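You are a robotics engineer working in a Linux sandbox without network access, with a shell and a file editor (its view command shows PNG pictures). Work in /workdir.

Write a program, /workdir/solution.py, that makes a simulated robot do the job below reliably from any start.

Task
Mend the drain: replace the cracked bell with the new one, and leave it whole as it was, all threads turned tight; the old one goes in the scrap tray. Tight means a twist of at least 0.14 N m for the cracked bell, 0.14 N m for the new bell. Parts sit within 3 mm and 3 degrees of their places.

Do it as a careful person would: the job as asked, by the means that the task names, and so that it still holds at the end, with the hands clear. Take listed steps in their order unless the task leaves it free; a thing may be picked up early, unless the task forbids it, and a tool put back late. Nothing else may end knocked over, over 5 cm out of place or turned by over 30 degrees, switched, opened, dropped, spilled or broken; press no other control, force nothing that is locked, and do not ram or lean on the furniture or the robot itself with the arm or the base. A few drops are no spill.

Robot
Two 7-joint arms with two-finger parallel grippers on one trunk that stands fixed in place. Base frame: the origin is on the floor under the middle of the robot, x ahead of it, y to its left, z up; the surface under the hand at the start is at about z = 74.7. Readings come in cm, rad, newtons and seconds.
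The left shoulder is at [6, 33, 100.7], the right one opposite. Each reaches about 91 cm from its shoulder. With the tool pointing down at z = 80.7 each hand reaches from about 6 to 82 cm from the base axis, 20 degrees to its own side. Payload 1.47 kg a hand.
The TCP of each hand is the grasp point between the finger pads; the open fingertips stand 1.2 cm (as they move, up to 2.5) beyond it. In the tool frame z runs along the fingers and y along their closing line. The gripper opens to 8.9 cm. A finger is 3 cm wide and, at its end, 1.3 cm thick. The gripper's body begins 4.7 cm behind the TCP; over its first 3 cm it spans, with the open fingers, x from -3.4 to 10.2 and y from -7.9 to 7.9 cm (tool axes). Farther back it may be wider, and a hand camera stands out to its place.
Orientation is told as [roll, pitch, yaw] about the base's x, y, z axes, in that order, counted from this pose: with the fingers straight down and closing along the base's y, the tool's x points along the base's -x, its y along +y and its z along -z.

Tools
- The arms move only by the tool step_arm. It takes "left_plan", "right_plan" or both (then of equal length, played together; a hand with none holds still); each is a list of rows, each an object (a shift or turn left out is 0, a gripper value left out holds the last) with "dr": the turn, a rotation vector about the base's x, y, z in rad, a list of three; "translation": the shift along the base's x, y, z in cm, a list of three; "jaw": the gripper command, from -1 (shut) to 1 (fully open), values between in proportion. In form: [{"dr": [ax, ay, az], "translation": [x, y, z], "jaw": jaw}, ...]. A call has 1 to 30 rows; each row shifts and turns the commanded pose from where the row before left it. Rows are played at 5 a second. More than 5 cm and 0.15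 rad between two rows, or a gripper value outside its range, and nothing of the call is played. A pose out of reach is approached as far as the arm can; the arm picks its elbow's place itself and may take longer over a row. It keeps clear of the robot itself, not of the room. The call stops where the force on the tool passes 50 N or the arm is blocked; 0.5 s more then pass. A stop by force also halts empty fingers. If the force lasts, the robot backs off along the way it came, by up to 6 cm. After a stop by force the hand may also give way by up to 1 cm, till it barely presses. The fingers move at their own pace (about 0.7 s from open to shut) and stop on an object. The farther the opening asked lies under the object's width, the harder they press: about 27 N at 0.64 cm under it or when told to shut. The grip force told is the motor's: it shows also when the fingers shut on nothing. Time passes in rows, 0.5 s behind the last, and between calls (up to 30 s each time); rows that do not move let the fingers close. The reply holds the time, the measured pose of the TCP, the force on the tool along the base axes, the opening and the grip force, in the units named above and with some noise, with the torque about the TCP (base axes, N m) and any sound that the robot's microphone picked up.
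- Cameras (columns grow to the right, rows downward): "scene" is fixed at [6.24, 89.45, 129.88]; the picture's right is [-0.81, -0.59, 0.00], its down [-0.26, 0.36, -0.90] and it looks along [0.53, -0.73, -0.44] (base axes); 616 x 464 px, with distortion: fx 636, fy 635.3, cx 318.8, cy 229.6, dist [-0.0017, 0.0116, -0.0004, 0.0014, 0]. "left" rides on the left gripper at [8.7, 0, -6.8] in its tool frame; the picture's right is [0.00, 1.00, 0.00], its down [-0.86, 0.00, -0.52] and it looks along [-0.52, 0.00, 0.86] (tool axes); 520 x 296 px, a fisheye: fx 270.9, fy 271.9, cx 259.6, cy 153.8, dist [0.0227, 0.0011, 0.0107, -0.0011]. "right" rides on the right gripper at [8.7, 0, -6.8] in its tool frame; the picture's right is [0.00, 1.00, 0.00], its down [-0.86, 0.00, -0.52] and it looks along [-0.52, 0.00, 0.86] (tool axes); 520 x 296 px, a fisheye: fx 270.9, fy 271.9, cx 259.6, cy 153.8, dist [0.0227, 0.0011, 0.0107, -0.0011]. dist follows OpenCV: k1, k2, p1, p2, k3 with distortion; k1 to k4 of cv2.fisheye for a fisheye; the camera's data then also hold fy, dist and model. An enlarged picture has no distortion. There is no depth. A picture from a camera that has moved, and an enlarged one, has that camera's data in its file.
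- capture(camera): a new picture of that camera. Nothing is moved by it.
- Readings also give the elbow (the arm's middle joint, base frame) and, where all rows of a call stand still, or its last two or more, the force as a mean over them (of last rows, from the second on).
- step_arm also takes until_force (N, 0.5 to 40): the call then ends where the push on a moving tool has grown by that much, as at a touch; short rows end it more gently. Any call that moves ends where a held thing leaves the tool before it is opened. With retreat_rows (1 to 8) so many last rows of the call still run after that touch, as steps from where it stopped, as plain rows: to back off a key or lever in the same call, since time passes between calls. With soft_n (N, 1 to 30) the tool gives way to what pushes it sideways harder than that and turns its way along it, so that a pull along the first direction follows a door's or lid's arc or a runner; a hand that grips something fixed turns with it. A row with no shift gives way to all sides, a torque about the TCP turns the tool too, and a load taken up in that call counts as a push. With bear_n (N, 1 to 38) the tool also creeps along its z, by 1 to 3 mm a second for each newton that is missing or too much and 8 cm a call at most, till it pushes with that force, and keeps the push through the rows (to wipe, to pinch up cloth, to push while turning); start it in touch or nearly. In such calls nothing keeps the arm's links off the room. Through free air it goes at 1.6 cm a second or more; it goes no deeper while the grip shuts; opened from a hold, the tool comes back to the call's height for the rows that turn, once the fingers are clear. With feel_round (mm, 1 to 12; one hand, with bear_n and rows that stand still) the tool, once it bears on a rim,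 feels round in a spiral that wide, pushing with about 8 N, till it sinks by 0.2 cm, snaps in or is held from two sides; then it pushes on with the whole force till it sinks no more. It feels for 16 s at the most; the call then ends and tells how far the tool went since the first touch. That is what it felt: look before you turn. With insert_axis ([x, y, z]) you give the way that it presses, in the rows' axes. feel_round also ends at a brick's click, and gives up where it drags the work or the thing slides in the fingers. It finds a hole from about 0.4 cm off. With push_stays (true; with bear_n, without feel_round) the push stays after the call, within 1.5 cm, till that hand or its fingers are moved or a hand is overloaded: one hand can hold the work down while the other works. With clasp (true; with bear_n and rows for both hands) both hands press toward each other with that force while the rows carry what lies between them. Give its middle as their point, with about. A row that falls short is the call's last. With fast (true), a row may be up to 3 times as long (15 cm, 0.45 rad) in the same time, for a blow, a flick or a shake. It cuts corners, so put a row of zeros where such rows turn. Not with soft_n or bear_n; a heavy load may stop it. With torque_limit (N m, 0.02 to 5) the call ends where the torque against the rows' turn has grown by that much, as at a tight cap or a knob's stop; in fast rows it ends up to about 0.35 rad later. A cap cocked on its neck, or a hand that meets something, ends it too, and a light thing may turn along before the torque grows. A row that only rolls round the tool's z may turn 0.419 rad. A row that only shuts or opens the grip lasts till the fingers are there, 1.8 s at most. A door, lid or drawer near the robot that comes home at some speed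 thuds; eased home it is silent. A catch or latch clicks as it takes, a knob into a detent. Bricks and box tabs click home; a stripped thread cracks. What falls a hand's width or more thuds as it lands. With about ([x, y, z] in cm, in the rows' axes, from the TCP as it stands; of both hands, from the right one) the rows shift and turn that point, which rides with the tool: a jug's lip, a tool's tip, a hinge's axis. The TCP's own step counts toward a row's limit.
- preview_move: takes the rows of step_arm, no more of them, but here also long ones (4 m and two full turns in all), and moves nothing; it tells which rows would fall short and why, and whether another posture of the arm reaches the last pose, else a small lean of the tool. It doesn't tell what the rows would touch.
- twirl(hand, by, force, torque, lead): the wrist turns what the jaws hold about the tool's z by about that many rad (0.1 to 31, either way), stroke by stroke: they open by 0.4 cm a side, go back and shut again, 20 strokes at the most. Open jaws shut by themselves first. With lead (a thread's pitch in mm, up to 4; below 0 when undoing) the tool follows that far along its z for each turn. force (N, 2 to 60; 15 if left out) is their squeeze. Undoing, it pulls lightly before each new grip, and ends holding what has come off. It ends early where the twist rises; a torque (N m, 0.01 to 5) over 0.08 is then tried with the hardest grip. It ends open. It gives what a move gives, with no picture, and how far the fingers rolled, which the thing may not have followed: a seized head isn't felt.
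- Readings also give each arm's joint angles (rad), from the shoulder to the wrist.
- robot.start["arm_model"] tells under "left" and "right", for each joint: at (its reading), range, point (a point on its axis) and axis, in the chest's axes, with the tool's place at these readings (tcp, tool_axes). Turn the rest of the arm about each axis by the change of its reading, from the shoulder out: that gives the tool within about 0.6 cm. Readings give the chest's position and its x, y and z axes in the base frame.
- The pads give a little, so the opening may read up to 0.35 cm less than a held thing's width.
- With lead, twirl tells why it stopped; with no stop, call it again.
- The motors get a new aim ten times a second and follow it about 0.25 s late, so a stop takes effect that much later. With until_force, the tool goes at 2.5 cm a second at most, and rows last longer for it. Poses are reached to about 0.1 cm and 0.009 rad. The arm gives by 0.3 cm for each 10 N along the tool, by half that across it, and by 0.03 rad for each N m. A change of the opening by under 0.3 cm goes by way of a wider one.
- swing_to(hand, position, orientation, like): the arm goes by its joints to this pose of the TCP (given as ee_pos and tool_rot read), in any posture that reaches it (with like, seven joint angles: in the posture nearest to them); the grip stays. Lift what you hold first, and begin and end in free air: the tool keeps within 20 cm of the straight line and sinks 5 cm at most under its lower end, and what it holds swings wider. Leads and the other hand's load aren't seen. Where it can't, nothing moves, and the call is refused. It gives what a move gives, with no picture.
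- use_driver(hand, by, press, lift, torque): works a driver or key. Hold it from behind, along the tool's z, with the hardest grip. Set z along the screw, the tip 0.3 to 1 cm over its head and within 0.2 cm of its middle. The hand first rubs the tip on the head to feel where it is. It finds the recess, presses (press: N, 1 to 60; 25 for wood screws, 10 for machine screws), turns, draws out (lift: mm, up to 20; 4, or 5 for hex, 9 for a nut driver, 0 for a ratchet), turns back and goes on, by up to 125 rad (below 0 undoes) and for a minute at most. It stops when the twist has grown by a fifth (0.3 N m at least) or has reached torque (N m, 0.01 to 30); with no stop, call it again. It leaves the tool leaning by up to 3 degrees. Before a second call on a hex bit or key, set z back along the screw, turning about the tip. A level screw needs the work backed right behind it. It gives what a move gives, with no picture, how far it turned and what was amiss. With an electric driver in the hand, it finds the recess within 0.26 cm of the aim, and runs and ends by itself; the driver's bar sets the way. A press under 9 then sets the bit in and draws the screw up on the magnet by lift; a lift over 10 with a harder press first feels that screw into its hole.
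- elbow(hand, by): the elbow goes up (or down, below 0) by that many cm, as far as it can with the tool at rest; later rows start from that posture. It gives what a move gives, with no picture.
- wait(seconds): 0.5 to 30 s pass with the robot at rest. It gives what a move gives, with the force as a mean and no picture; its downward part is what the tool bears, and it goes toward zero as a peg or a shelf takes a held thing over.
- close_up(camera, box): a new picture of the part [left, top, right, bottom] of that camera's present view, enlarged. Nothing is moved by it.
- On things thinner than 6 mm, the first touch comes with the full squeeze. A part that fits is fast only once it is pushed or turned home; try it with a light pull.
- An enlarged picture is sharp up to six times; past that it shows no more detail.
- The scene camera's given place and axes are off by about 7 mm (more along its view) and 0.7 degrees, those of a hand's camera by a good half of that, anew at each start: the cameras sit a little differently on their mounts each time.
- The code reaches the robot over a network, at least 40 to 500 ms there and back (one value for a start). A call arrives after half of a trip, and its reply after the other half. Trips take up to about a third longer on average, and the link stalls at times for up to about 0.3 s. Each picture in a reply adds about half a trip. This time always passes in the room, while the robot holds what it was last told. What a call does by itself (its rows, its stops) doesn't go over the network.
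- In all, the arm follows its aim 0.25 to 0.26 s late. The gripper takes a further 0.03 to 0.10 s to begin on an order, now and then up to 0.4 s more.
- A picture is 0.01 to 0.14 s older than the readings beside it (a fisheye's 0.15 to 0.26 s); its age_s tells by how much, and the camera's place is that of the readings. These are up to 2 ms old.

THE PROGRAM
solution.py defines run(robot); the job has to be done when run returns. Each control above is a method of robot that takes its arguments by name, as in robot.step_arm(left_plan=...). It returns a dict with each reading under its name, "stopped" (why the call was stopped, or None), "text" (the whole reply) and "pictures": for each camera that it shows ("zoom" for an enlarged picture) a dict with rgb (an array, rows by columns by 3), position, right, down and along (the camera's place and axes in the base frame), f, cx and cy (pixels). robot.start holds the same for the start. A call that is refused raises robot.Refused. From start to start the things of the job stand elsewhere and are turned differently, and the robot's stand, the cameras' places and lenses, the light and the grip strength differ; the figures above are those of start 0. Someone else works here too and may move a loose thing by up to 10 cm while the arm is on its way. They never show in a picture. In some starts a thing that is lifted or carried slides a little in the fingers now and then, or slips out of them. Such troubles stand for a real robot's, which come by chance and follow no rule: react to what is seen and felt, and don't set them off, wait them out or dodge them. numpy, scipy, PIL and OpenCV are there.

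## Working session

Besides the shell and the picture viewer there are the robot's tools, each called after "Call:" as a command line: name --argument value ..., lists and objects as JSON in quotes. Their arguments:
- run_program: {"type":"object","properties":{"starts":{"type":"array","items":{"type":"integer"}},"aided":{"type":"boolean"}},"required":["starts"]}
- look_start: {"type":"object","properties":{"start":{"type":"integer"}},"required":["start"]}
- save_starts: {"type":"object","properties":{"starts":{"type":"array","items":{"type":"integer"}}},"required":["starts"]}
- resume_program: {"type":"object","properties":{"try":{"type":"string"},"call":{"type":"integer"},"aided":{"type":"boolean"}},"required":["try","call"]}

Start 0 reads:
clock: 0.0
left_ee_pos: [38.52, 25.62, 109.57]
left_tool_rot: [0.0, -0.002, 0.002]
left_wrist_force: [-0.4, -0.5, 0.1]
left_ft_torque: [-0.01, 0.01, 0.03]
left_grip_width: 8.89
left_grasp_force: 0.1
left_joint angles: [1.449, -0.82, -0.761, 2.091, -0.536, 1.691, -2.339]
left_elbow: [7.72, 52.04, 123.35]
right_ee_pos: [37.73, -10.49, 109.75]
right_tool_rot: [0.0, 0.0, 0.0]
right_wrist_force: [-1.0, -0.4, -0.2]
right_ft_torque: [-0.04, 0.01, 0.02]
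right_grip_width: 8.87
right_grasp_force: 0.1
right_joint angles: [0.822, -0.304, -0.171, 1.972, -0.051, 1.47, -2.477]
right_elbow: [4.08, -36.45, 129.96]
chest position: [-0.02, 0.03, 100.69]
chest axes: [[1.0, 0.0004, 0.0], [-0.0004, 1.0, 0.0], [0.0, 0.0, 1.0]]
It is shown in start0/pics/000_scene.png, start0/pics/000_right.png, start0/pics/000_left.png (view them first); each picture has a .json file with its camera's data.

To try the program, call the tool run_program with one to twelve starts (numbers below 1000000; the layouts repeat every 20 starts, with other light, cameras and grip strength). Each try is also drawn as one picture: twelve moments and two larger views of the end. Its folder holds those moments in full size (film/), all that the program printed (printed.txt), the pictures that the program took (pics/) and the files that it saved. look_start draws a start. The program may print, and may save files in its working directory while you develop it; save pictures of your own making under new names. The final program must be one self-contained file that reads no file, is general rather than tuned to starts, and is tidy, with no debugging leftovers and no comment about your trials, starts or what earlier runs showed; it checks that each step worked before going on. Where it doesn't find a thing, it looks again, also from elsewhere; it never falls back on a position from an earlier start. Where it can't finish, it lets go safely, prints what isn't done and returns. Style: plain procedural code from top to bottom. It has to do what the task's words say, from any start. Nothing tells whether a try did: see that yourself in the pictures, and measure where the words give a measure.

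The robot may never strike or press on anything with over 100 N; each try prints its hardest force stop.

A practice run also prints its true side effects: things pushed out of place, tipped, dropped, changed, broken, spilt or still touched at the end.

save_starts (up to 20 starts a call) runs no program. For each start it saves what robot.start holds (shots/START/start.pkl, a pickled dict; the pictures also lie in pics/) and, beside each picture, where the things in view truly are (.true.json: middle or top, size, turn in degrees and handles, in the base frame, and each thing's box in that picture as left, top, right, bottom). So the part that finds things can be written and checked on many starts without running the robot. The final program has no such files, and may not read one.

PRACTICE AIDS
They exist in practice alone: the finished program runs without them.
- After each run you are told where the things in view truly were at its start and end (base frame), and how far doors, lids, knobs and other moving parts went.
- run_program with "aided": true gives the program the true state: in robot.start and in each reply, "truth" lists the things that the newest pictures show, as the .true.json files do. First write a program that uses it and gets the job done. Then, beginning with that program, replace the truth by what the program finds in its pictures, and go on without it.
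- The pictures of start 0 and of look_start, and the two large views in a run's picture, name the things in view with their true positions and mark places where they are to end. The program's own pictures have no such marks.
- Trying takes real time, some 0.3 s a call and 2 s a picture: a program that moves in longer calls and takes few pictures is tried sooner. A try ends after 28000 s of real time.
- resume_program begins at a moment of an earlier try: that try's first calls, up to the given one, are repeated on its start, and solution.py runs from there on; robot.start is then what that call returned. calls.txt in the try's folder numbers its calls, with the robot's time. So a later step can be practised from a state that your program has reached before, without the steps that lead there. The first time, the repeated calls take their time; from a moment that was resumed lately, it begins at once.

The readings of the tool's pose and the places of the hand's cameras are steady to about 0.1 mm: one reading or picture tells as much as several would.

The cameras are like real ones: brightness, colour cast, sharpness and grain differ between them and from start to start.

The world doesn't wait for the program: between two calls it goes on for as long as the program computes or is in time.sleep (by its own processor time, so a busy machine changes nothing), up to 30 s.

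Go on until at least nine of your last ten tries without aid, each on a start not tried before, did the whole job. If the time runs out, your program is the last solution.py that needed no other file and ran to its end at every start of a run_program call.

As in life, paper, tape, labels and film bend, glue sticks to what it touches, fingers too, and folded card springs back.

```bash
cd /workdir; ls -laR . | head -50; for f in start0/pics/*.json; do echo $f; cat $f; echo; done; nproc; free -g; python3 -V; python3 -c "import cv2, numpy, scipy; print(cv2.__version__, numpy.__version__, scipy.__version__)"
```

```text
.:
total 16
drwxr-xr-x  4 agent agent 4096 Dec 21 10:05 .
drwxr-xr-x 22 root  root  4096 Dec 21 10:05 ..
drwxr-xr-x  2 agent agent 4096 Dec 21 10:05 pics
drwxr-xr-x  3 agent agent 4096 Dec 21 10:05 start0

./pics:
total 8
drwxr-xr-x 2 agent agent 4096 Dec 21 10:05 .
drwxr-xr-x 4 agent agent 4096 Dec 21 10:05 ..

./start0:
total 12
drwxr-xr-x 3 agent agent 4096 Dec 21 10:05 .
drwxr-xr-x 4 agent agent 4096 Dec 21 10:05 ..
drwxr-xr-x 2 agent agent 4096 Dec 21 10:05 pics

./start0/pics:
total 864
drwxr-xr-x 2 agent agent   4096 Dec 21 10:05 .
drwxr-xr-x 3 agent agent   4096 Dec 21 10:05 ..
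-rw-r--r-- 1 agent agent    268 Jan  1  1970 000_left.json
-rw-r--r-- 1 agent agent 214483 Jan  1  1970 000_left.png
-rw-r--r-- 1 agent agent    270 Jan  1  1970 000_right.json
-rw-r--r-- 1 agent agent 220413 Jan  1  1970 000_right.png
-rw-r--r-- 1 agent agent    273 Jan  1  1970 000_scene.json
-rw-r--r-- 1 agent agent 424329 Jan  1  1970 000_scene.png
start0/pics/000_left.json
{"position": [29.94, 25.6, 116.35], "right": [-0.0006, 1.0, -0.001], "down": [0.8547, 0.001, 0.5192], "along": [0.5192, -0.0006, -0.8547], "f": 270.9, "cx": 259.6, "cy": 153.8, "fy": 271.9, "dist": [0.0227, 0.0011, 0.0107, -0.0011], "model": "fisheye", "age_s": 0.229}
start0/pics/000_right.json
{"position": [29.1, -10.56, 116.58], "right": [0.0004, 1.0, -0.0015], "down": [0.8556, 0.0004, 0.5176], "along": [0.5176, -0.0015, -0.8556], "f": 270.9, "cx": 259.6, "cy": 153.8, "fy": 271.9, "dist": [0.0227, 0.0011, 0.0107, -0.0011], "model": "fisheye", "age_s": 0.223}
start0/pics/000_scene.json
{"position": [6.24, 89.45, 129.88], "right": [-0.809, -0.5878, 0.0], "down": [-0.2605, 0.3585, -0.8964], "along": [0.527, -0.7252, -0.4432], "f": 636.0, "cx": 318.8, "cy": 229.6, "fy": 635.3, "dist": [-0.0017, 0.0116, -0.0004, 0.0014, 0], "model": "radial", "age_s": 0.039}
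2
               total        used        free      shared  buff/cache   available
Mem:               3           0           3           0           0           3
Swap:              0           0           0
Python 3.13.15
4.12.0 2.3.5 1.16.1
```

View /workdir/start0/pics/000_scene.png

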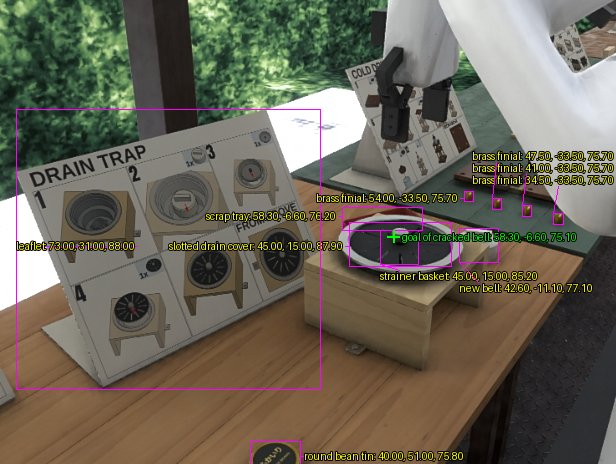

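View /workdir/start0/pics/000_right.png

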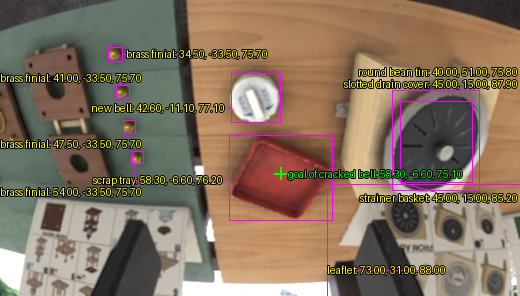

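View /workdir/start0/pics/000_left.png

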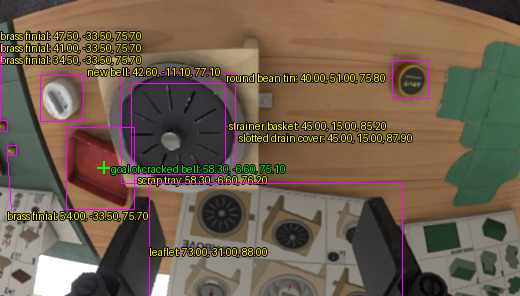

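Call:
save_starts --starts '[0,1,2,3,4,5,6,7,8,9,10,11,12,13,14,15,16,17,18,19]'

```text
shots/0: start.pkl, pics/000_scene.true.json, pics/000_right.true.json, pics/000_left.true.json
shots/1: start.pkl, pics/000_scene.true.json, pics/000_right.true.json, pics/000_left.true.json
shots/2: start.pkl, pics/000_scene.true.json, pics/000_right.true.json, pics/000_left.true.json
shots/3: start.pkl, pics/000_scene.true.json, pics/000_right.true.json, pics/000_left.true.json
shots/4: start.pkl, pics/000_scene.true.json, pics/000_right.true.json, pics/000_left.true.json
shots/5: start.pkl, pics/000_scene.true.json, pics/000_right.true.json, pics/000_left.true.json
shots/6: start.pkl, pics/000_scene.true.json, pics/000_right.true.json, pics/000_left.true.json
shots/7: start.pkl, pics/000_scene.true.json, pics/000_right.true.json, pics/000_left.true.json
shots/8: start.pkl, pics/000_scene.true.json, pics/000_right.true.json, pics/000_left.true.json
shots/9: start.pkl, pics/000_scene.true.json, pics/000_right.true.json, pics/000_left.true.json
shots/10: start.pkl, pics/000_scene.true.json, pics/000_right.true.json, pics/000_left.true.json
shots/11: start.pkl, pics/000_scene.true.json, pics/000_right.true.json, pics/000_left.true.json
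shots/12: start.pkl, pics/000_scene.true.json, pics/000_right.true.json, pics/000_left.true.json
shots/13: start.pkl, pics/000_scene.true.json, pics/000_right.true.json, pics/000_left.true.json
shots/14: start.pkl, pics/000_scene.true.json, pics/000_right.true.json, pics/000_left.true.json
shots/15: start.pkl, pics/000_scene.true.json, pics/000_right.true.json, pics/000_left.true.json
shots/16: start.pkl, pics/000_scene.true.json, pics/000_right.true.json, pics/000_left.true.json
shots/17: start.pkl, pics/000_scene.true.json, pics/000_right.true.json, pics/000_left.true.json
shots/18: start.pkl, pics/000_scene.true.json, pics/000_right.true.json, pics/000_left.true.json
shots/19: start.pkl, pics/000_scene.true.json, pics/000_right.true.json, pics/000_left.true.json
```

```bash
cd /workdir; ls shots/0 shots/0/pics; cat shots/0/pics/*.true.json; python3 -c "
import pickle
d=pickle.load(open('shots/0/start.pkl','rb'))
for k,v in d.items():
    if k=='pictures':
        for c,p in v.items(): print(c,{a:(b if a!='rgb' else b.shape) for a,b in p.items()})
    else: print(k,repr(v))
"
```

```text
shots/0:
pics
start.pkl

shots/0/pics:
000_left.json
000_left.png
000_left.true.json
000_right.json
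000_right.png
000_right.true.json
000_scene.json
000_scene.png
000_scene.true.json
{"time_s": 0.0, "things": [{"name": "strainer basket", "centre": [45.0, 15.0, 85.2], "size": [14.0, 14.0, 2.6], "yaw": -90.0, "tilt": 0, "foot_top_z": [83.9, 86.5], "box": [131, 83, 225, 174]}, {"name": "slotted drain cover", "centre": [45.0, 15.0, 87.9], "size": [15.0, 15.0, 2.4], "yaw": -90.0, "tilt": 0, "foot_top_z": [86.7, 89.1], "box": [121, 73, 235, 183]}, {"name": "new bell", "centre": [42.6, -11.1, 77.1], "size": [7.3, 7.3, 4.8], "yaw": -159.0, "tilt": 0, "foot_top_z": [74.7, 79.5], "box": [40, 75, 83, 121]}, {"name": "trap scrap", "top": [58.3, -6.6, 75.1], "size": [14.4, 12.4], "yaw": -116.0}, {"name": "scrap tray", "centre": [58.3, -6.6, 76.2], "size": [15.0, 13.0, 3.0], "yaw": -116.0, "tilt": 0, "foot_top_z": [74.7, 77.7], "box": [66, 127, 134, 209]}, {"name": "brass finial", "centre": [34.5, -33.5, 75.7], "size": [1.8, 1.8, 2.0], "yaw": 90.0, "tilt": 0, "foot_top_z": [74.7, 76.7], "box": [-22, 65, -10, 77]}, {"name": "brass finial", "centre": [41.0, -33.5, 75.7], "size": [1.8, 1.8, 2.0], "yaw": 90.0, "tilt": 0, "foot_top_z": [74.7, 76.7], "box": [-13, 93, -2, 105]}, {"name": "round bean tin", "centre": [40.0, 51.0, 75.8], "size": [5.5, 5.5, 2.2], "yaw": -90.0, "tilt": 0, "foot_top_z": [74.7, 76.9], "box": [392, 60, 428, 98]}, {"name": "brass finial", "centre": [47.5, -33.5, 75.7], "size": [1.8, 1.8, 2.0], "yaw": 90.0, "tilt": 0, "foot_top_z": [74.7, 76.7], "box": [-3, 120, 7, 131]}, {"name": "leaflet", "centre": [73.0, 31.0, 88.0], "size": [42.0, 19.3, 26.5], "yaw": -100.0, "tilt": 0, "foot_top_z": [74.7, 101.2], "box": [149, 183, 402, 327]}, {"name": "brass finial", "centre": [54.0, -33.5, 75.7], "size": [1.8, 1.8, 2.0], "yaw": 90.0, "tilt": 0, "foot_top_z": [74.7, 76.7], "box":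 [7, 145, 16, 155]}]}{"time_s": 0.0, "things": [{"name": "strainer basket", "centre": [45.0, 15.0, 85.2], "size": [14.0, 14.0, 2.6], "yaw": -90.0, "tilt": 0, "foot_top_z": [83.9, 86.5], "box": [400, 101, 472, 182]}, {"name": "slotted drain cover", "centre": [45.0, 15.0, 87.9], "size": [15.0, 15.0, 2.4], "yaw": -90.0, "tilt": 0, "foot_top_z": [86.7, 89.1], "box": [392, 90, 479, 190]}, {"name": "new bell", "centre": [42.6, -11.1, 77.1], "size": [7.3, 7.3, 4.8], "yaw": -159.0, "tilt": 0, "foot_top_z": [74.7, 79.5], "box": [231, 73, 280, 122]}, {"name": "trap scrap", "top": [58.3, -6.6, 75.1], "size": [14.4, 12.4], "yaw": -116.0}, {"name": "scrap tray", "centre": [58.3, -6.6, 76.2], "size": [15.0, 13.0, 3.0], "yaw": -116.0, "tilt": 0, "foot_top_z": [74.7, 77.7], "box": [229, 135, 332, 220]}, {"name": "brass finial", "centre": [34.5, -33.5, 75.7], "size": [1.8, 1.8, 2.0], "yaw": 90.0, "tilt": 0, "foot_top_z": [74.7, 76.7], "box": [108, 47, 122, 61]}, {"name": "brass finial", "centre": [41.0, -33.5, 75.7], "size": [1.8, 1.8, 2.0], "yaw": 90.0, "tilt": 0, "foot_top_z": [74.7, 76.7], "box": [116, 85, 129, 98]}, {"name": "round bean tin", "centre": [40.0, 51.0, 75.8], "size": [5.5, 5.5, 2.2], "yaw": -90.0, "tilt": 0, "foot_top_z": [74.7, 76.9], "box": [522, 88, 547, 118]}, {"name": "brass finial", "centre": [47.5, -33.5, 75.7], "size": [1.8, 1.8, 2.0], "yaw": 90.0, "tilt": 0, "foot_top_z": [74.7, 76.7], "box": [123, 120, 135, 133]}, {"name": "leaflet", "centre": [73.0, 31.0, 88.0], "size": [42.0, 19.3, 26.5], "yaw": -100.0, "tilt": 0, "foot_top_z": [74.7, 101.2], "box": [327, 184, 537, 360]}, {"name": "brass finial", "centre": [54.0, -33.5, 75.7], "size": [1.8, 1.8, 2.0], "yaw": 90.0, "tilt": 0, "foot_top_z": [74.7, 76.7], "box": [132, 151, 143, 163]}]}{"time_s": 0.0, "things": [{"name":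 "strainer basket", "centre": [45.0, 15.0, 85.2], "size": [14.0, 14.0, 2.6], "yaw": -90.0, "tilt": 0, "foot_top_z": [83.9, 86.5], "box": [380, 230, 418, 264]}, {"name": "slotted drain cover", "centre": [45.0, 15.0, 87.9], "size": [15.0, 15.0, 2.4], "yaw": -90.0, "tilt": 0, "foot_top_z": [86.7, 89.1], "box": [349, 222, 451, 266]}, {"name": "new bell", "centre": [42.6, -11.1, 77.1], "size": [7.3, 7.3, 4.8], "yaw": -159.0, "tilt": 0, "foot_top_z": [74.7, 79.5], "box": [459, 228, 498, 262]}, {"name": "trap scrap", "top": [58.3, -6.6, 75.1], "size": [14.4, 12.4], "yaw": -116.0}, {"name": "scrap tray", "centre": [58.3, -6.6, 76.2], "size": [15.0, 13.0, 3.0], "yaw": -116.0, "tilt": 0, "foot_top_z": [74.7, 77.7], "box": [342, 207, 422, 230]}, {"name": "brass finial", "centre": [34.5, -33.5, 75.7], "size": [1.8, 1.8, 2.0], "yaw": 90.0, "tilt": 0, "foot_top_z": [74.7, 76.7], "box": [553, 213, 563, 224]}, {"name": "brass finial", "centre": [41.0, -33.5, 75.7], "size": [1.8, 1.8, 2.0], "yaw": 90.0, "tilt": 0, "foot_top_z": [74.7, 76.7], "box": [522, 205, 531, 216]}, {"name": "round bean tin", "centre": [40.0, 51.0, 75.8], "size": [5.5, 5.5, 2.2], "yaw": -90.0, "tilt": 0, "foot_top_z": [74.7, 76.9], "box": [250, 441, 300, 470]}, {"name": "brass finial", "centre": [47.5, -33.5, 75.7], "size": [1.8, 1.8, 2.0], "yaw": 90.0, "tilt": 0, "foot_top_z": [74.7, 76.7], "box": [492, 198, 501, 209]}, {"name": "leaflet", "centre": [73.0, 31.0, 88.0], "size": [42.0, 19.3, 26.5], "yaw": -100.0, "tilt": 0, "foot_top_z": [74.7, 101.2], "box": [16, 109, 320, 389]}, {"name": "brass finial", "centre": [54.0, -33.5, 75.7], "size": [1.8, 1.8, 2.0], "yaw": 90.0, "tilt": 0, "foot_top_z": [74.7, 76.7], "box": [464, 191, 473, 201]}]}stopped None
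text 'clock: 0.0\nleft_ee_pos: [38.52, 25.62, 109.57]\nleft_tool_rot: [0.0, -0.002, 0.002]\nleft_wrist_force: [-0.4, -0.5, 0.1]\nleft_ft_torque: [-0.01, 0.01, 0.03]\nleft_grip_width: 8.89\nleft_grasp_force: 0.1\nleft_joint angles: [1.449, -0.82, -0.761, 2.091, -0.536, 1.691, -2.339]\nleft_elbow: [7.72, 52.04, 123.35]\nright_ee_pos: [37.73, -10.49, 109.75]\nright_tool_rot: [0.0, 0.0, 0.0]\nright_wrist_force: [-1.0, -0.4, -0.2]\nright_ft_torque: [-0.04, 0.01, 0.02]\nright_grip_width: 8.87\nright_grasp_force: 0.1\nright_joint angles: [0.822, -0.304, -0.171, 1.972, -0.051, 1.47, -2.477]\nright_elbow: [4.08, -36.45, 129.96]\nchest position: [-0.02, 0.03, 100.69]\nchest axes: [[1.0, 0.0004, 0.0], [-0.0004, 1.0, 0.0], [0.0, 0.0, 1.0]]'
clock 0.0
left_ee_pos [38.52, 25.62, 109.57]
left_tool_rot [0.0, -0.002, 0.002]
left_wrist_force [-0.4, -0.5, 0.1]
left_ft_torque [-0.01, 0.01, 0.03]
left_grip_width 8.89
left_grasp_force 0.1
left_joint angles [1.449, -0.82, -0.761, 2.091, -0.536, 1.691, -2.339]
left_elbow [7.72, 52.04, 123.35]
right_ee_pos [37.73, -10.49, 109.75]
right_tool_rot [0.0, 0.0, 0.0]
right_wrist_force [-1.0, -0.4, -0.2]
right_ft_torque [-0.04, 0.01, 0.02]
right_grip_width 8.87
right_grasp_force 0.1
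right_joint angles [0.822, -0.304, -0.171, 1.972, -0.051, 1.47, -2.477]
right_elbow [4.08, -36.45, 129.96]
chest position [-0.02, 0.03, 100.69]
chest axes [[1.0, 0.0004, 0.0], [-0.0004, 1.0, 0.0], [0.0, 0.0, 1.0]]
scene {'position': array([  6.24,  89.45, 129.88]), 'right': array([-0.809 , -0.5878,  0.    ]), 'down': array([-0.2605,  0.3585, -0.8964]), 'along': array([ 0.527 , -0.7252, -0.4432]), 'f': 636.0, 'cx': 318.8, 'cy': 229.6, 'fy': 635.3, 'dist': array([-0.0017,  0.0116, -0.0004,  0.0014,  0.    ]), 'model': 'radial', 'age_s': 0.039, 'rgb': (464, 616, 3)}
right {'position': array([ 29.1 , -10.56, 116.58]), 'right': array([ 4.0e-04,  1.0e+00, -1.5e-03]), 'down': array([8.556e-01, 4.000e-04, 5.176e-01]), 'along': array([ 0.5176, -0.0015, -0.8556]), 'f': 270.9, 'cx': 259.6, 'cy': 153.8, 'fy': 271.9, 'dist': array([ 0.0227,  0.0011,  0.0107, -0.0011]), 'model': 'fisheye', 'age_s': 0.223, 'rgb': (296, 520, 3)}
left {'position': array([ 29.94,  25.6 , 116.35]), 'right': array([-6.e-04,  1.e+00, -1.e-03]), 'down': array([0.8547, 0.001 , 0.5192]), 'along': array([ 5.192e-01, -6.000e-04, -8.547e-01]), 'f': 270.9, 'cx': 259.6, 'cy': 153.8, 'fy': 271.9, 'dist': array([ 0.0227,  0.0011,  0.0107, -0.0011]), 'model': 'fisheye', 'age_s': 0.229, 'rgb': (296, 520, 3)}
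arm_model {'left': {'at': [1.44932, -0.821, -0.76079, 2.09021, -0.53529, 1.69192, -2.33857], 'range': [[-3.05433, 3.05433], [-2.02458, 2.05949], [-3.05433, 3.05433], [-0.05236, 3.15905], [-3.05433, 3.05433], [-1.65806, 3.10669], [-3.05433, 3.05433]], 'point': [[6.0, 33.0, 0.0], [6.0, 33.0, 0.0], [3.4, 54.29, 19.97], [7.31, 52.15, 22.75], [33.21, 31.04, 33.55], [33.21, 31.04, 33.55], [38.51, 25.59, 23.86]], 'axis': [[0.0, 0.0, -1.0], [0.9926, 0.1212, 0.0], [0.0887, -0.7265, -0.6815], [0.662, 0.5542, -0.5046], [-0.6901, 0.7134, -0.1219], [0.7186, 0.6954, 0.0019], [-0.0021, -0.0006, 1.0]], 'slides': [False, False, False, False, False, False, False], 'tcp': [38.55, 25.59, 8.88], 'tool_axes': [[-1.0, -0.0012, -0.0021], [-0.0012, 1.0, 0.0006], [0.0021, 0.0006, -1.0]]}, 'right': {'at': [0.82257, -0.30316, -0.17052, 1.9717, -0.05079, 1.46904, -2.47715], 'range': [[-3.05433, 3.05433], [-2.02458, 2.05949], [-3.05433, 3.05433], [-0.05236, 3.15905], [-3.05433, 3.05433], [-1.65806, 3.10669], [-3.05433, 3.05433]], 'point': [[6.0, -33.0, 0.0], [6.0, -33.0, 0.0], [0.05, -39.41, 27.96], [4.06, -36.4, 29.51], [31.74, -15.2, 33.73], [31.74, -15.2, 33.73], [37.72, -10.51, 24.03]], 'axis': [[0.0, 0.0, 1.0], [-0.7329, 0.6804, 0.0], [-0.2031, -0.2188, 0.9544], [-0.6121, 0.7892, 0.0506], [0.7829, 0.6138, -0.1015], [-0.6169, 0.787, 0.0], [0.0, 0.0001, -1.0]], 'slides': [False, False, False, False, False, False, False], 'tcp': [37.72, -10.51, 9.05], 'tool_axes': [[-1.0, -0.0004, 0.0], [-0.0004, 1.0, 0.0001], [0.0, 0.0001, -1.0]]}}
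```

```bash
cd /workdir; cat > /tmp/summ.py <<'E'
import json,pickle,glob
from PIL import Image
import numpy as np
for s in range(20):
    th={}
    for f in glob.glob(f'shots/{s}/pics/*.true.json'):
        for t in json.load(open(f))['things']:
            th[t['name']]=t
    d=pickle.load(open(f'shots/{s}/start.pkl','rb'))
    print('==',s,d['left_ee_pos'],d['right_ee_pos'],d['chest position'],d['scene']['position'])
    for n,t in th.items():
        print('   ',n,t.get('centre',t.get('top')),t['size'],t['yaw'],t.get('foot_top_z'))
for cam,cols in (('scene',3),('left',4),('right',4)):
    ims=[Image.open(f'shots/{s}/pics/000_{cam}.png') for s in range(20)]
    w,h=ims[0].size
    per=cols*(4 if cam=='scene' else 5)
    for k in range(0,20,per):
        sub=ims[k:k+per]
        M=Image.new('RGB',(w*cols,h*((len(sub)+cols-1)//cols)))
        for i,im in enumerate(sub): M.paste(im,((i%cols)*w,(i//cols)*h))
        M.save(f'/tmp/m_{cam}_{k}.png')
E
python3 /tmp/summ.py
```

```text
Traceback (most recent call last):
  File "/tmp/summ.py", line 10, in <module>
    print('==',s,d['left_ee_pos'],d['right_ee_pos'],d['chest position'],d['scene']['position'])
                                                                        ~^^^^^^^^^
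KeyError: 'scene'
```

```bash
cd /workdir; sed -i "s/d\['scene'\]/d['pictures']['scene']/" /tmp/summ.py; python3 /tmp/summ.py | grep -v finial
```

```text
== 0 [38.52, 25.62, 109.57] [37.73, -10.49, 109.75] [-0.02, 0.03, 100.69] [  6.24  89.45 129.88]
    strainer basket [45.0, 15.0, 85.2] [14.0, 14.0, 2.6] -90.0 [83.9, 86.5]
    slotted drain cover [45.0, 15.0, 87.9] [15.0, 15.0, 2.4] -90.0 [86.7, 89.1]
    new bell [42.6, -11.1, 77.1] [7.3, 7.3, 4.8] -159.0 [74.7, 79.5]
    trap scrap [58.3, -6.6, 75.1] [14.4, 12.4] -116.0 None
    scrap tray [58.3, -6.6, 76.2] [15.0, 13.0, 3.0] -116.0 [74.7, 77.7]
    round bean tin [40.0, 51.0, 75.8] [5.5, 5.5, 2.2] -90.0 [74.7, 76.9]
    leaflet [73.0, 31.0, 88.0] [42.0, 19.3, 26.5] -100.0 [74.7, 101.2]
== 1 [35.94, 15.56, 111.64] [43.25, -16.48, 106.22] [0.03, -0.01, 100.7] [ 21.53  95.79 121.32]
    strainer basket [45.0, 10.0, 85.2] [14.0, 14.0, 2.6] -90.0 [83.9, 86.5]
    slotted drain cover [45.0, 10.0, 87.9] [15.0, 15.0, 2.4] -90.0 [86.7, 89.1]
    new bell [38.7, -16.1, 77.1] [7.3, 7.3, 4.8] -139.0 [74.7, 79.5]
    trap scrap [54.9, -13.2, 75.1] [14.4, 12.4] -89.0 None
    scrap tray [54.9, -13.2, 76.2] [15.0, 13.0, 3.0] -89.0 [74.7, 77.7]
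    leaflet [67.8, 29.6, 88.0] [42.0, 19.3, 26.5] -94.0 [74.7, 101.2]
== 2 [39.93, 23.42, 109.68] [42.72, -17.84, 104.56] [-0.0, 0.01, 100.71] [-14.   117.28 140.12]
    strainer basket [45.0, 10.0, 85.2] [14.0, 14.0, 2.6] -90.0 [83.9, 86.5]
    slotted drain cover [45.0, 10.0, 87.9] [15.0, 15.0, 2.4] -90.0 [86.7, 89.1]
    new bell [41.0, -15.7, 77.1] [7.3, 7.3, 4.8] 151.0 [74.7, 79.5]
    trap scrap [63.6, -8.8, 75.1] [14.4, 12.4] -57.0 None
    scrap tray [63.6, -8.8, 76.2] [15.0, 13.0, 3.0] -57.0 [74.7, 77.7]
    round bean tin [40.0, 46.0, 75.8] [5.5, 5.5, 2.2] -90.0 [74.7, 76.9]
    leaflet [70.4, 33.5, 88.0] [42.0, 19.3, 26.5] -92.0 [74.7, 101.2]
    square wooden plate [38.5, -51.5, 76.6] [12.6, 12.6, 1.0] -90.0 [76.1, 77.1]
    shelf rest [46.5, -51.5, 75.4] [7.8, 30.0, 1.4] -90.0 [74.7, 76.1]
== 3 [42.21, 18.98, 106.87] [42.78, -17.68, 104.95] [-0.03, -0.02, 100.71] [  4.02   5.76 179.54]
    strainer basket [40.0, 10.0, 85.2] [14.0, 14.0, 2.6] -90.0 [83.9, 86.5]
    slotted drain cover [40.0, 10.0, 87.9] [15.0, 15.0, 2.4] -90.0 [86.7, 89.1]
    new bell [29.9, -6.9, 77.1] [7.3, 7.3, 4.8] 37.0 [74.7, 79.5]
    trap scrap [47.9, -11.4, 75.1] [14.4, 12.4] -71.0 None
    leaflet [61.0, 24.5, 88.0] [42.0, 19.3, 26.5] -85.0 [74.7, 101.2]
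    scrap tray [47.9, -11.4, 76.2] [15.0, 13.0, 3.0] -71.0 [74.7, 77.7]
    round bean tin [35.0, 46.0, 75.8] [5.5, 5.5, 2.2] -90.0 [74.7, 76.9]
    square wooden plate [49.5, -51.5, 76.6] [12.6, 12.6, 1.0] -90.0 [76.1, 77.1]
    shelf rest [41.5, -51.5, 75.4] [7.8, 30.0, 1.4] -90.0 [74.7, 76.1]
== 4 [35.26, 17.05, 114.33] [44.41, -13.01, 105.06] [-0.0, -0.0, 100.7] [ -0.41 -71.48 125.57]
    strainer basket [40.0, 10.0, 85.2] [14.0, 14.0, 2.6] -90.0 [83.9, 86.5]
    slotted drain cover [40.0, 10.0, 87.9] [15.0, 15.0, 2.4] -90.0 [86.7, 89.1]
    new bell [28.0, -8.0, 77.1] [7.3, 7.3, 4.8] -172.0 [74.7, 79.5]
    trap scrap [53.9, -13.4, 75.1] [14.4, 12.4] -127.0 None
    scrap tray [53.9, -13.4, 76.2] [15.0, 13.0, 3.0] -127.0 [74.7, 77.7]
    leaflet [62.2, 30.4, 88.0] [42.0, 19.3, 26.5] -89.0 [74.7, 101.2]
== 5 [41.16, 21.19, 109.19] [36.83, -13.35, 112.92] [-0.0, -0.0, 100.72] [  13.31 -112.83  115.68]
    strainer basket [40.0, 10.0, 85.2] [14.0, 14.0, 2.6] -90.0 [83.9, 86.5]
    slotted drain cover [40.0, 10.0, 87.9] [15.0, 15.0, 2.4] -90.0 [86.7, 89.1]
    new bell [29.0, -11.1, 77.1] [7.3, 7.3, 4.8] -47.0 [74.7, 79.5]
    trap scrap [48.7, -14.1, 75.1] [14.4, 12.4] -98.0 None
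    leaflet [62.7, 26.0, 88.0] [42.0, 19.3, 26.5] -79.0 [74.7, 101.2]
    scrap tray [48.7, -14.1, 76.2] [15.0, 13.0, 3.0] -98.0 [74.7, 77.7]
    round bean tin [35.0, 46.0, 75.8] [5.5, 5.5, 2.2] -90.0 [74.7, 76.9]
== 6 [43.92, 14.61, 106.83] [35.36, -16.84, 114.82] [0.0, -0.0, 100.72] [  2.68  82.76 116.62]
    strainer basket [45.0, 5.0, 85.2] [14.0, 14.0, 2.6] -90.0 [83.9, 86.5]
    slotted drain cover [45.0, 5.0, 87.9] [15.0, 15.0, 2.4] -90.0 [86.7, 89.1]
    new bell [37.1, -17.8, 77.1] [7.3, 7.3, 4.8] -153.0 [74.7, 79.5]
    trap scrap [54.9, -18.8, 75.1] [14.4, 12.4] -71.0 None
    leaflet [68.3, 20.3, 88.0] [42.0, 19.3, 26.5] -87.0 [74.7, 101.2]
    round bean tin [40.0, 41.0, 75.8] [5.5, 5.5, 2.2] -90.0 [74.7, 76.9]
    scrap tray [54.9, -18.8, 76.2] [15.0, 13.0, 3.0] -71.0 [74.7, 77.7]
== 7 [39.68, 23.84, 107.53] [37.07, -12.56, 108.18] [-0.01, 0.0, 100.7] [-34.44 -34.11 116.  ]
    strainer basket [40.0, 10.0, 85.2] [14.0, 14.0, 2.6] -90.0 [83.9, 86.5]
    slotted drain cover [40.0, 10.0, 87.9] [15.0, 15.0, 2.4] -90.0 [86.7, 89.1]
    new bell [36.6, -10.3, 77.1] [7.3, 7.3, 4.8] 121.0 [74.7, 79.5]
    trap scrap [54.4, -11.9, 75.1] [14.4, 12.4] -72.0 None
    scrap tray [54.4, -11.9, 76.2] [15.0, 13.0, 3.0] -72.0 [74.7, 77.7]
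    round bean tin [35.0, 46.0, 75.8] [5.5, 5.5, 2.2] -90.0 [74.7, 76.9]
    leaflet [70.7, 23.2, 88.0] [42.0, 19.3, 26.5] -106.0 [74.7, 101.2]
== 8 [43.52, 29.53, 104.83] [37.15, -12.43, 114.34] [0.0, -0.01, 100.69] [  6.69 -60.09 130.62]
    strainer basket [45.0, 15.0, 85.2] [14.0, 14.0, 2.6] -90.0 [83.9, 86.5]
    slotted drain cover [45.0, 15.0, 87.9] [15.0, 15.0, 2.4] -90.0 [86.7, 89.1]
    new bell [35.8, -11.4, 77.1] [7.3, 7.3, 4.8] -30.0 [74.7, 79.5]
    trap scrap [54.7, -7.8, 75.1] [14.4, 12.4] -90.0 None
    leaflet [72.0, 32.3, 88.0] [42.0, 19.3, 26.5] -90.0 [74.7, 101.2]
    round bean tin [40.0, 51.0, 75.8] [5.5, 5.5, 2.2] -90.0 [74.7, 76.9]
    scrap tray [54.7, -7.8, 76.2] [15.0, 13.0, 3.0] -90.0 [74.7, 77.7]Traceback (most recent call last):
  File "/tmp/summ.py", line 12, in <module>
    print('   ',n,t.get('centre',t.get('top')),t['size'],t['yaw'],t.get('foot_top_z'))
                                               ~^^^^^^^^
KeyError: 'size'
```

```bash
cd /workdir; sed -i "s/t\['size'\],t\['yaw'\]/t.get('size'),t.get('yaw')/" /tmp/summ.py; python3 /tmp/summ.py | grep -v finial | sed -n '/== 8/,$p' | grep -v -e 'trap scrap' -e strainer
```

```text
== 8 [43.52, 29.53, 104.83] [37.15, -12.43, 114.34] [0.0, -0.01, 100.69] [  6.69 -60.09 130.62]
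    slotted drain cover [45.0, 15.0, 87.9] [15.0, 15.0, 2.4] -90.0 [86.7, 89.1]
    new bell [35.8, -11.4, 77.1] [7.3, 7.3, 4.8] -30.0 [74.7, 79.5]
    leaflet [72.0, 32.3, 88.0] [42.0, 19.3, 26.5] -90.0 [74.7, 101.2]
    round bean tin [40.0, 51.0, 75.8] [5.5, 5.5, 2.2] -90.0 [74.7, 76.9]
    scrap tray [54.7, -7.8, 76.2] [15.0, 13.0, 3.0] -90.0 [74.7, 77.7]
    green gift box right inner wall [42.0, 62.9, 74.8] None None None
== 9 [41.73, 20.03, 106.48] [35.48, -16.58, 113.97] [-0.01, -0.01, 100.71] [ -4.23 129.09 135.67]
    slotted drain cover [40.0, 10.0, 87.9] [15.0, 15.0, 2.4] -90.0 [86.7, 89.1]
    new bell [32.5, -14.3, 77.1] [7.3, 7.3, 4.8] -155.0 [74.7, 79.5]
    leaflet [70.5, 31.0, 88.0] [42.0, 19.3, 26.5] -107.0 [74.7, 101.2]
    round bean tin [35.0, 46.0, 75.8] [5.5, 5.5, 2.2] -90.0 [74.7, 76.9]
== 10 [38.67, 25.46, 109.34] [38.48, -7.33, 106.31] [0.01, -0.01, 100.7] [-14.28  92.24 111.31]
    slotted drain cover [45.0, 15.0, 87.9] [15.0, 15.0, 2.4] -90.0 [86.7, 89.1]
    new bell [33.1, -6.0, 77.1] [7.3, 7.3, 4.8] -135.0 [74.7, 79.5]
    scrap tray [50.5, -8.9, 76.2] [15.0, 13.0, 3.0] 3.0 [74.7, 77.7]
    leaflet [69.5, 36.0, 88.0] [42.0, 19.3, 26.5] -97.0 [74.7, 101.2]
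    round bean tin [40.0, 51.0, 75.8] [5.5, 5.5, 2.2] -90.0 [74.7, 76.9]
== 11 [45.99, 35.46, 105.93] [36.89, -13.11, 109.52] [-0.0, 0.0, 100.69] [ 25.62 107.24 115.69]
    slotted drain cover [45.0, 15.0, 87.9] [15.0, 15.0, 2.4] -90.0 [86.7, 89.1]
    new bell [35.9, -14.0, 77.1] [7.3, 7.3, 4.8] 125.0 [74.7, 79.5]
    round bean tin [40.0, 51.0, 75.8] [5.5, 5.5, 2.2] -90.0 [74.7, 76.9]
    leaflet [76.4, 37.9, 88.0] [42.0, 19.3, 26.5] -97.0 [74.7, 101.2]
    green gift box right inner wall [42.0, 62.9, 74.8] None None None
    scrap tray [61.1, -1.9, 76.2] [15.0, 13.0, 3.0] -108.0 [74.7, 77.7]
    green gift box right wall top [42.0, 66.3, 74.8] None None None
== 12 [35.36, 16.81, 112.94] [44.27, -13.46, 104.99] [-0.02, 0.01, 100.69] [ -9.19 114.91 132.68]
    slotted drain cover [45.0, 10.0, 87.9] [15.0, 15.0, 2.4] -90.0 [86.7, 89.1]
    new bell [41.1, -14.9, 77.1] [7.3, 7.3, 4.8] -67.0 [74.7, 79.5]
    scrap tray [61.7, -9.0, 76.2] [15.0, 13.0, 3.0] -115.0 [74.7, 77.7]
== 13 [40.28, 22.81, 108.59] [37.43, -11.56, 113.14] [0.01, 0.01, 100.7] [ 17.06 -70.47 127.21]
    slotted drain cover [40.0, 10.0, 87.9] [15.0, 15.0, 2.4] -90.0 [86.7, 89.1]
    new bell [28.8, -10.6, 77.1] [7.3, 7.3, 4.8] -133.0 [74.7, 79.5]
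    leaflet [64.5, 32.1, 88.0] [42.0, 19.3, 26.5] -81.0 [74.7, 101.2]
    round bean tin [35.0, 46.0, 75.8] [5.5, 5.5, 2.2] -90.0 [74.7, 76.9]
    scrap tray [52.5, -10.5, 76.2] [15.0, 13.0, 3.0] -94.0 [74.7, 77.7]
== 14 [40.69, 22.04, 104.54] [37.12, -12.53, 110.28] [-0.0, 0.0, 100.71] [ -4.84 -59.1  121.8 ]
    slotted drain cover [50.0, 10.0, 87.9] [15.0, 15.0, 2.4] -90.0 [86.7, 89.1]
    new bell [41.5, -7.9, 77.1] [7.3, 7.3, 4.8] 141.0 [74.7, 79.5]
    round bean tin [45.0, 46.0, 75.8] [5.5, 5.5, 2.2] -90.0 [74.7, 76.9]
    scrap tray [59.4, -13.5, 76.2] [15.0, 13.0, 3.0] 9.0 [74.7, 77.7]
    leaflet [79.7, 28.6, 88.0] [42.0, 19.3, 26.5] -98.0 [74.7, 101.2]
== 15 [38.86, 25.08, 108.36] [38.18, -8.73, 107.9] [-0.01, 0.02, 100.71] [ 25.94  91.92 127.11]
    slotted drain cover [40.0, 10.0, 87.9] [15.0, 15.0, 2.4] -90.0 [86.7, 89.1]
    new bell [37.0, -7.5, 77.1] [7.3, 7.3, 4.8] 98.0 [74.7, 79.5]
    leaflet [65.7, 23.6, 88.0] [42.0, 19.3, 26.5] -97.0 [74.7, 101.2]
    scrap tray [57.7, -12.3, 76.2] [15.0, 13.0, 3.0] -108.0 [74.7, 77.7]
    round bean tin [35.0, 46.0, 75.8] [5.5, 5.5, 2.2] -90.0 [74.7, 76.9]
== 16 [33.22, 20.73, 114.22] [38.19, -8.65, 112.17] [0.01, -0.0, 100.7] [ -7.   -95.7  128.89]
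    slotted drain cover [45.0, 15.0, 87.9] [15.0, 15.0, 2.4] -90.0 [86.7, 89.1]
    new bell [35.5, -7.0, 77.1] [7.3, 7.3, 4.8] -28.0 [74.7, 79.5]
    scrap tray [51.3, -10.8, 76.2] [15.0, 13.0, 3.0] -91.0 [74.7, 77.7]
== 17 [37.5, 27.11, 108.64] [37.55, -11.11, 110.41] [-0.0, 0.01, 100.7] [  8.42  91.66 123.01]
    slotted drain cover [45.0, 15.0, 87.9] [15.0, 15.0, 2.4] -90.0 [86.7, 89.1]
    new bell [39.1, -8.2, 77.1] [7.3, 7.3, 4.8] 115.0 [74.7, 79.5]
    leaflet [65.8, 28.9, 88.0] [42.0, 19.3, 26.5] -91.0 [74.7, 101.2]
    scrap tray [56.9, -4.3, 76.2] [15.0, 13.0, 3.0] -83.0 [74.7, 77.7]
    round bean tin [40.0, 51.0, 75.8] [5.5, 5.5, 2.2] -90.0 [74.7, 76.9]
== 18 [39.01, 24.91, 111.71] [38.57, -6.87, 107.33] [-0.01, 0.0, 100.68] [  9.66  -9.24 177.51]
    slotted drain cover [40.0, 15.0, 87.9] [15.0, 15.0, 2.4] -90.0 [86.7, 89.1]
    new bell [29.2, -3.0, 77.1] [7.3, 7.3, 4.8] -132.0 [74.7, 79.5]
    scrap tray [45.1, -9.4, 76.2] [15.0, 13.0, 3.0] -93.0 [74.7, 77.7]
    leaflet [62.6, 29.7, 88.0] [42.0, 19.3, 26.5] -85.0 [74.7, 101.2]
    round bean tin [35.0, 51.0, 75.8] [5.5, 5.5, 2.2] -90.0 [74.7, 76.9]
== 19 [42.62, 18.04, 106.26] [42.32, -18.73, 106.25] [-0.0, -0.01, 100.69] [-41.35 -31.96 111.27]
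    slotted drain cover [40.0, 10.0, 87.9] [15.0, 15.0, 2.4] -90.0 [86.7, 89.1]
    new bell [33.7, -12.8, 77.1] [7.3, 7.3, 4.8] -172.0 [74.7, 79.5]
    scrap tray [57.0, -11.0, 76.2] [15.0, 13.0, 3.0] -117.0 [74.7, 77.7]
    leaflet [68.8, 29.0, 88.0] [42.0, 19.3, 26.5] -105.0 [74.7, 101.2]
    round bean tin [35.0, 46.0, 75.8] [5.5, 5.5, 2.2] -90.0 [74.7, 76.9]
    square wooden plate [49.5, -51.5, 76.6] [12.6, 12.6, 1.0] -90.0 [76.1, 77.1]
```

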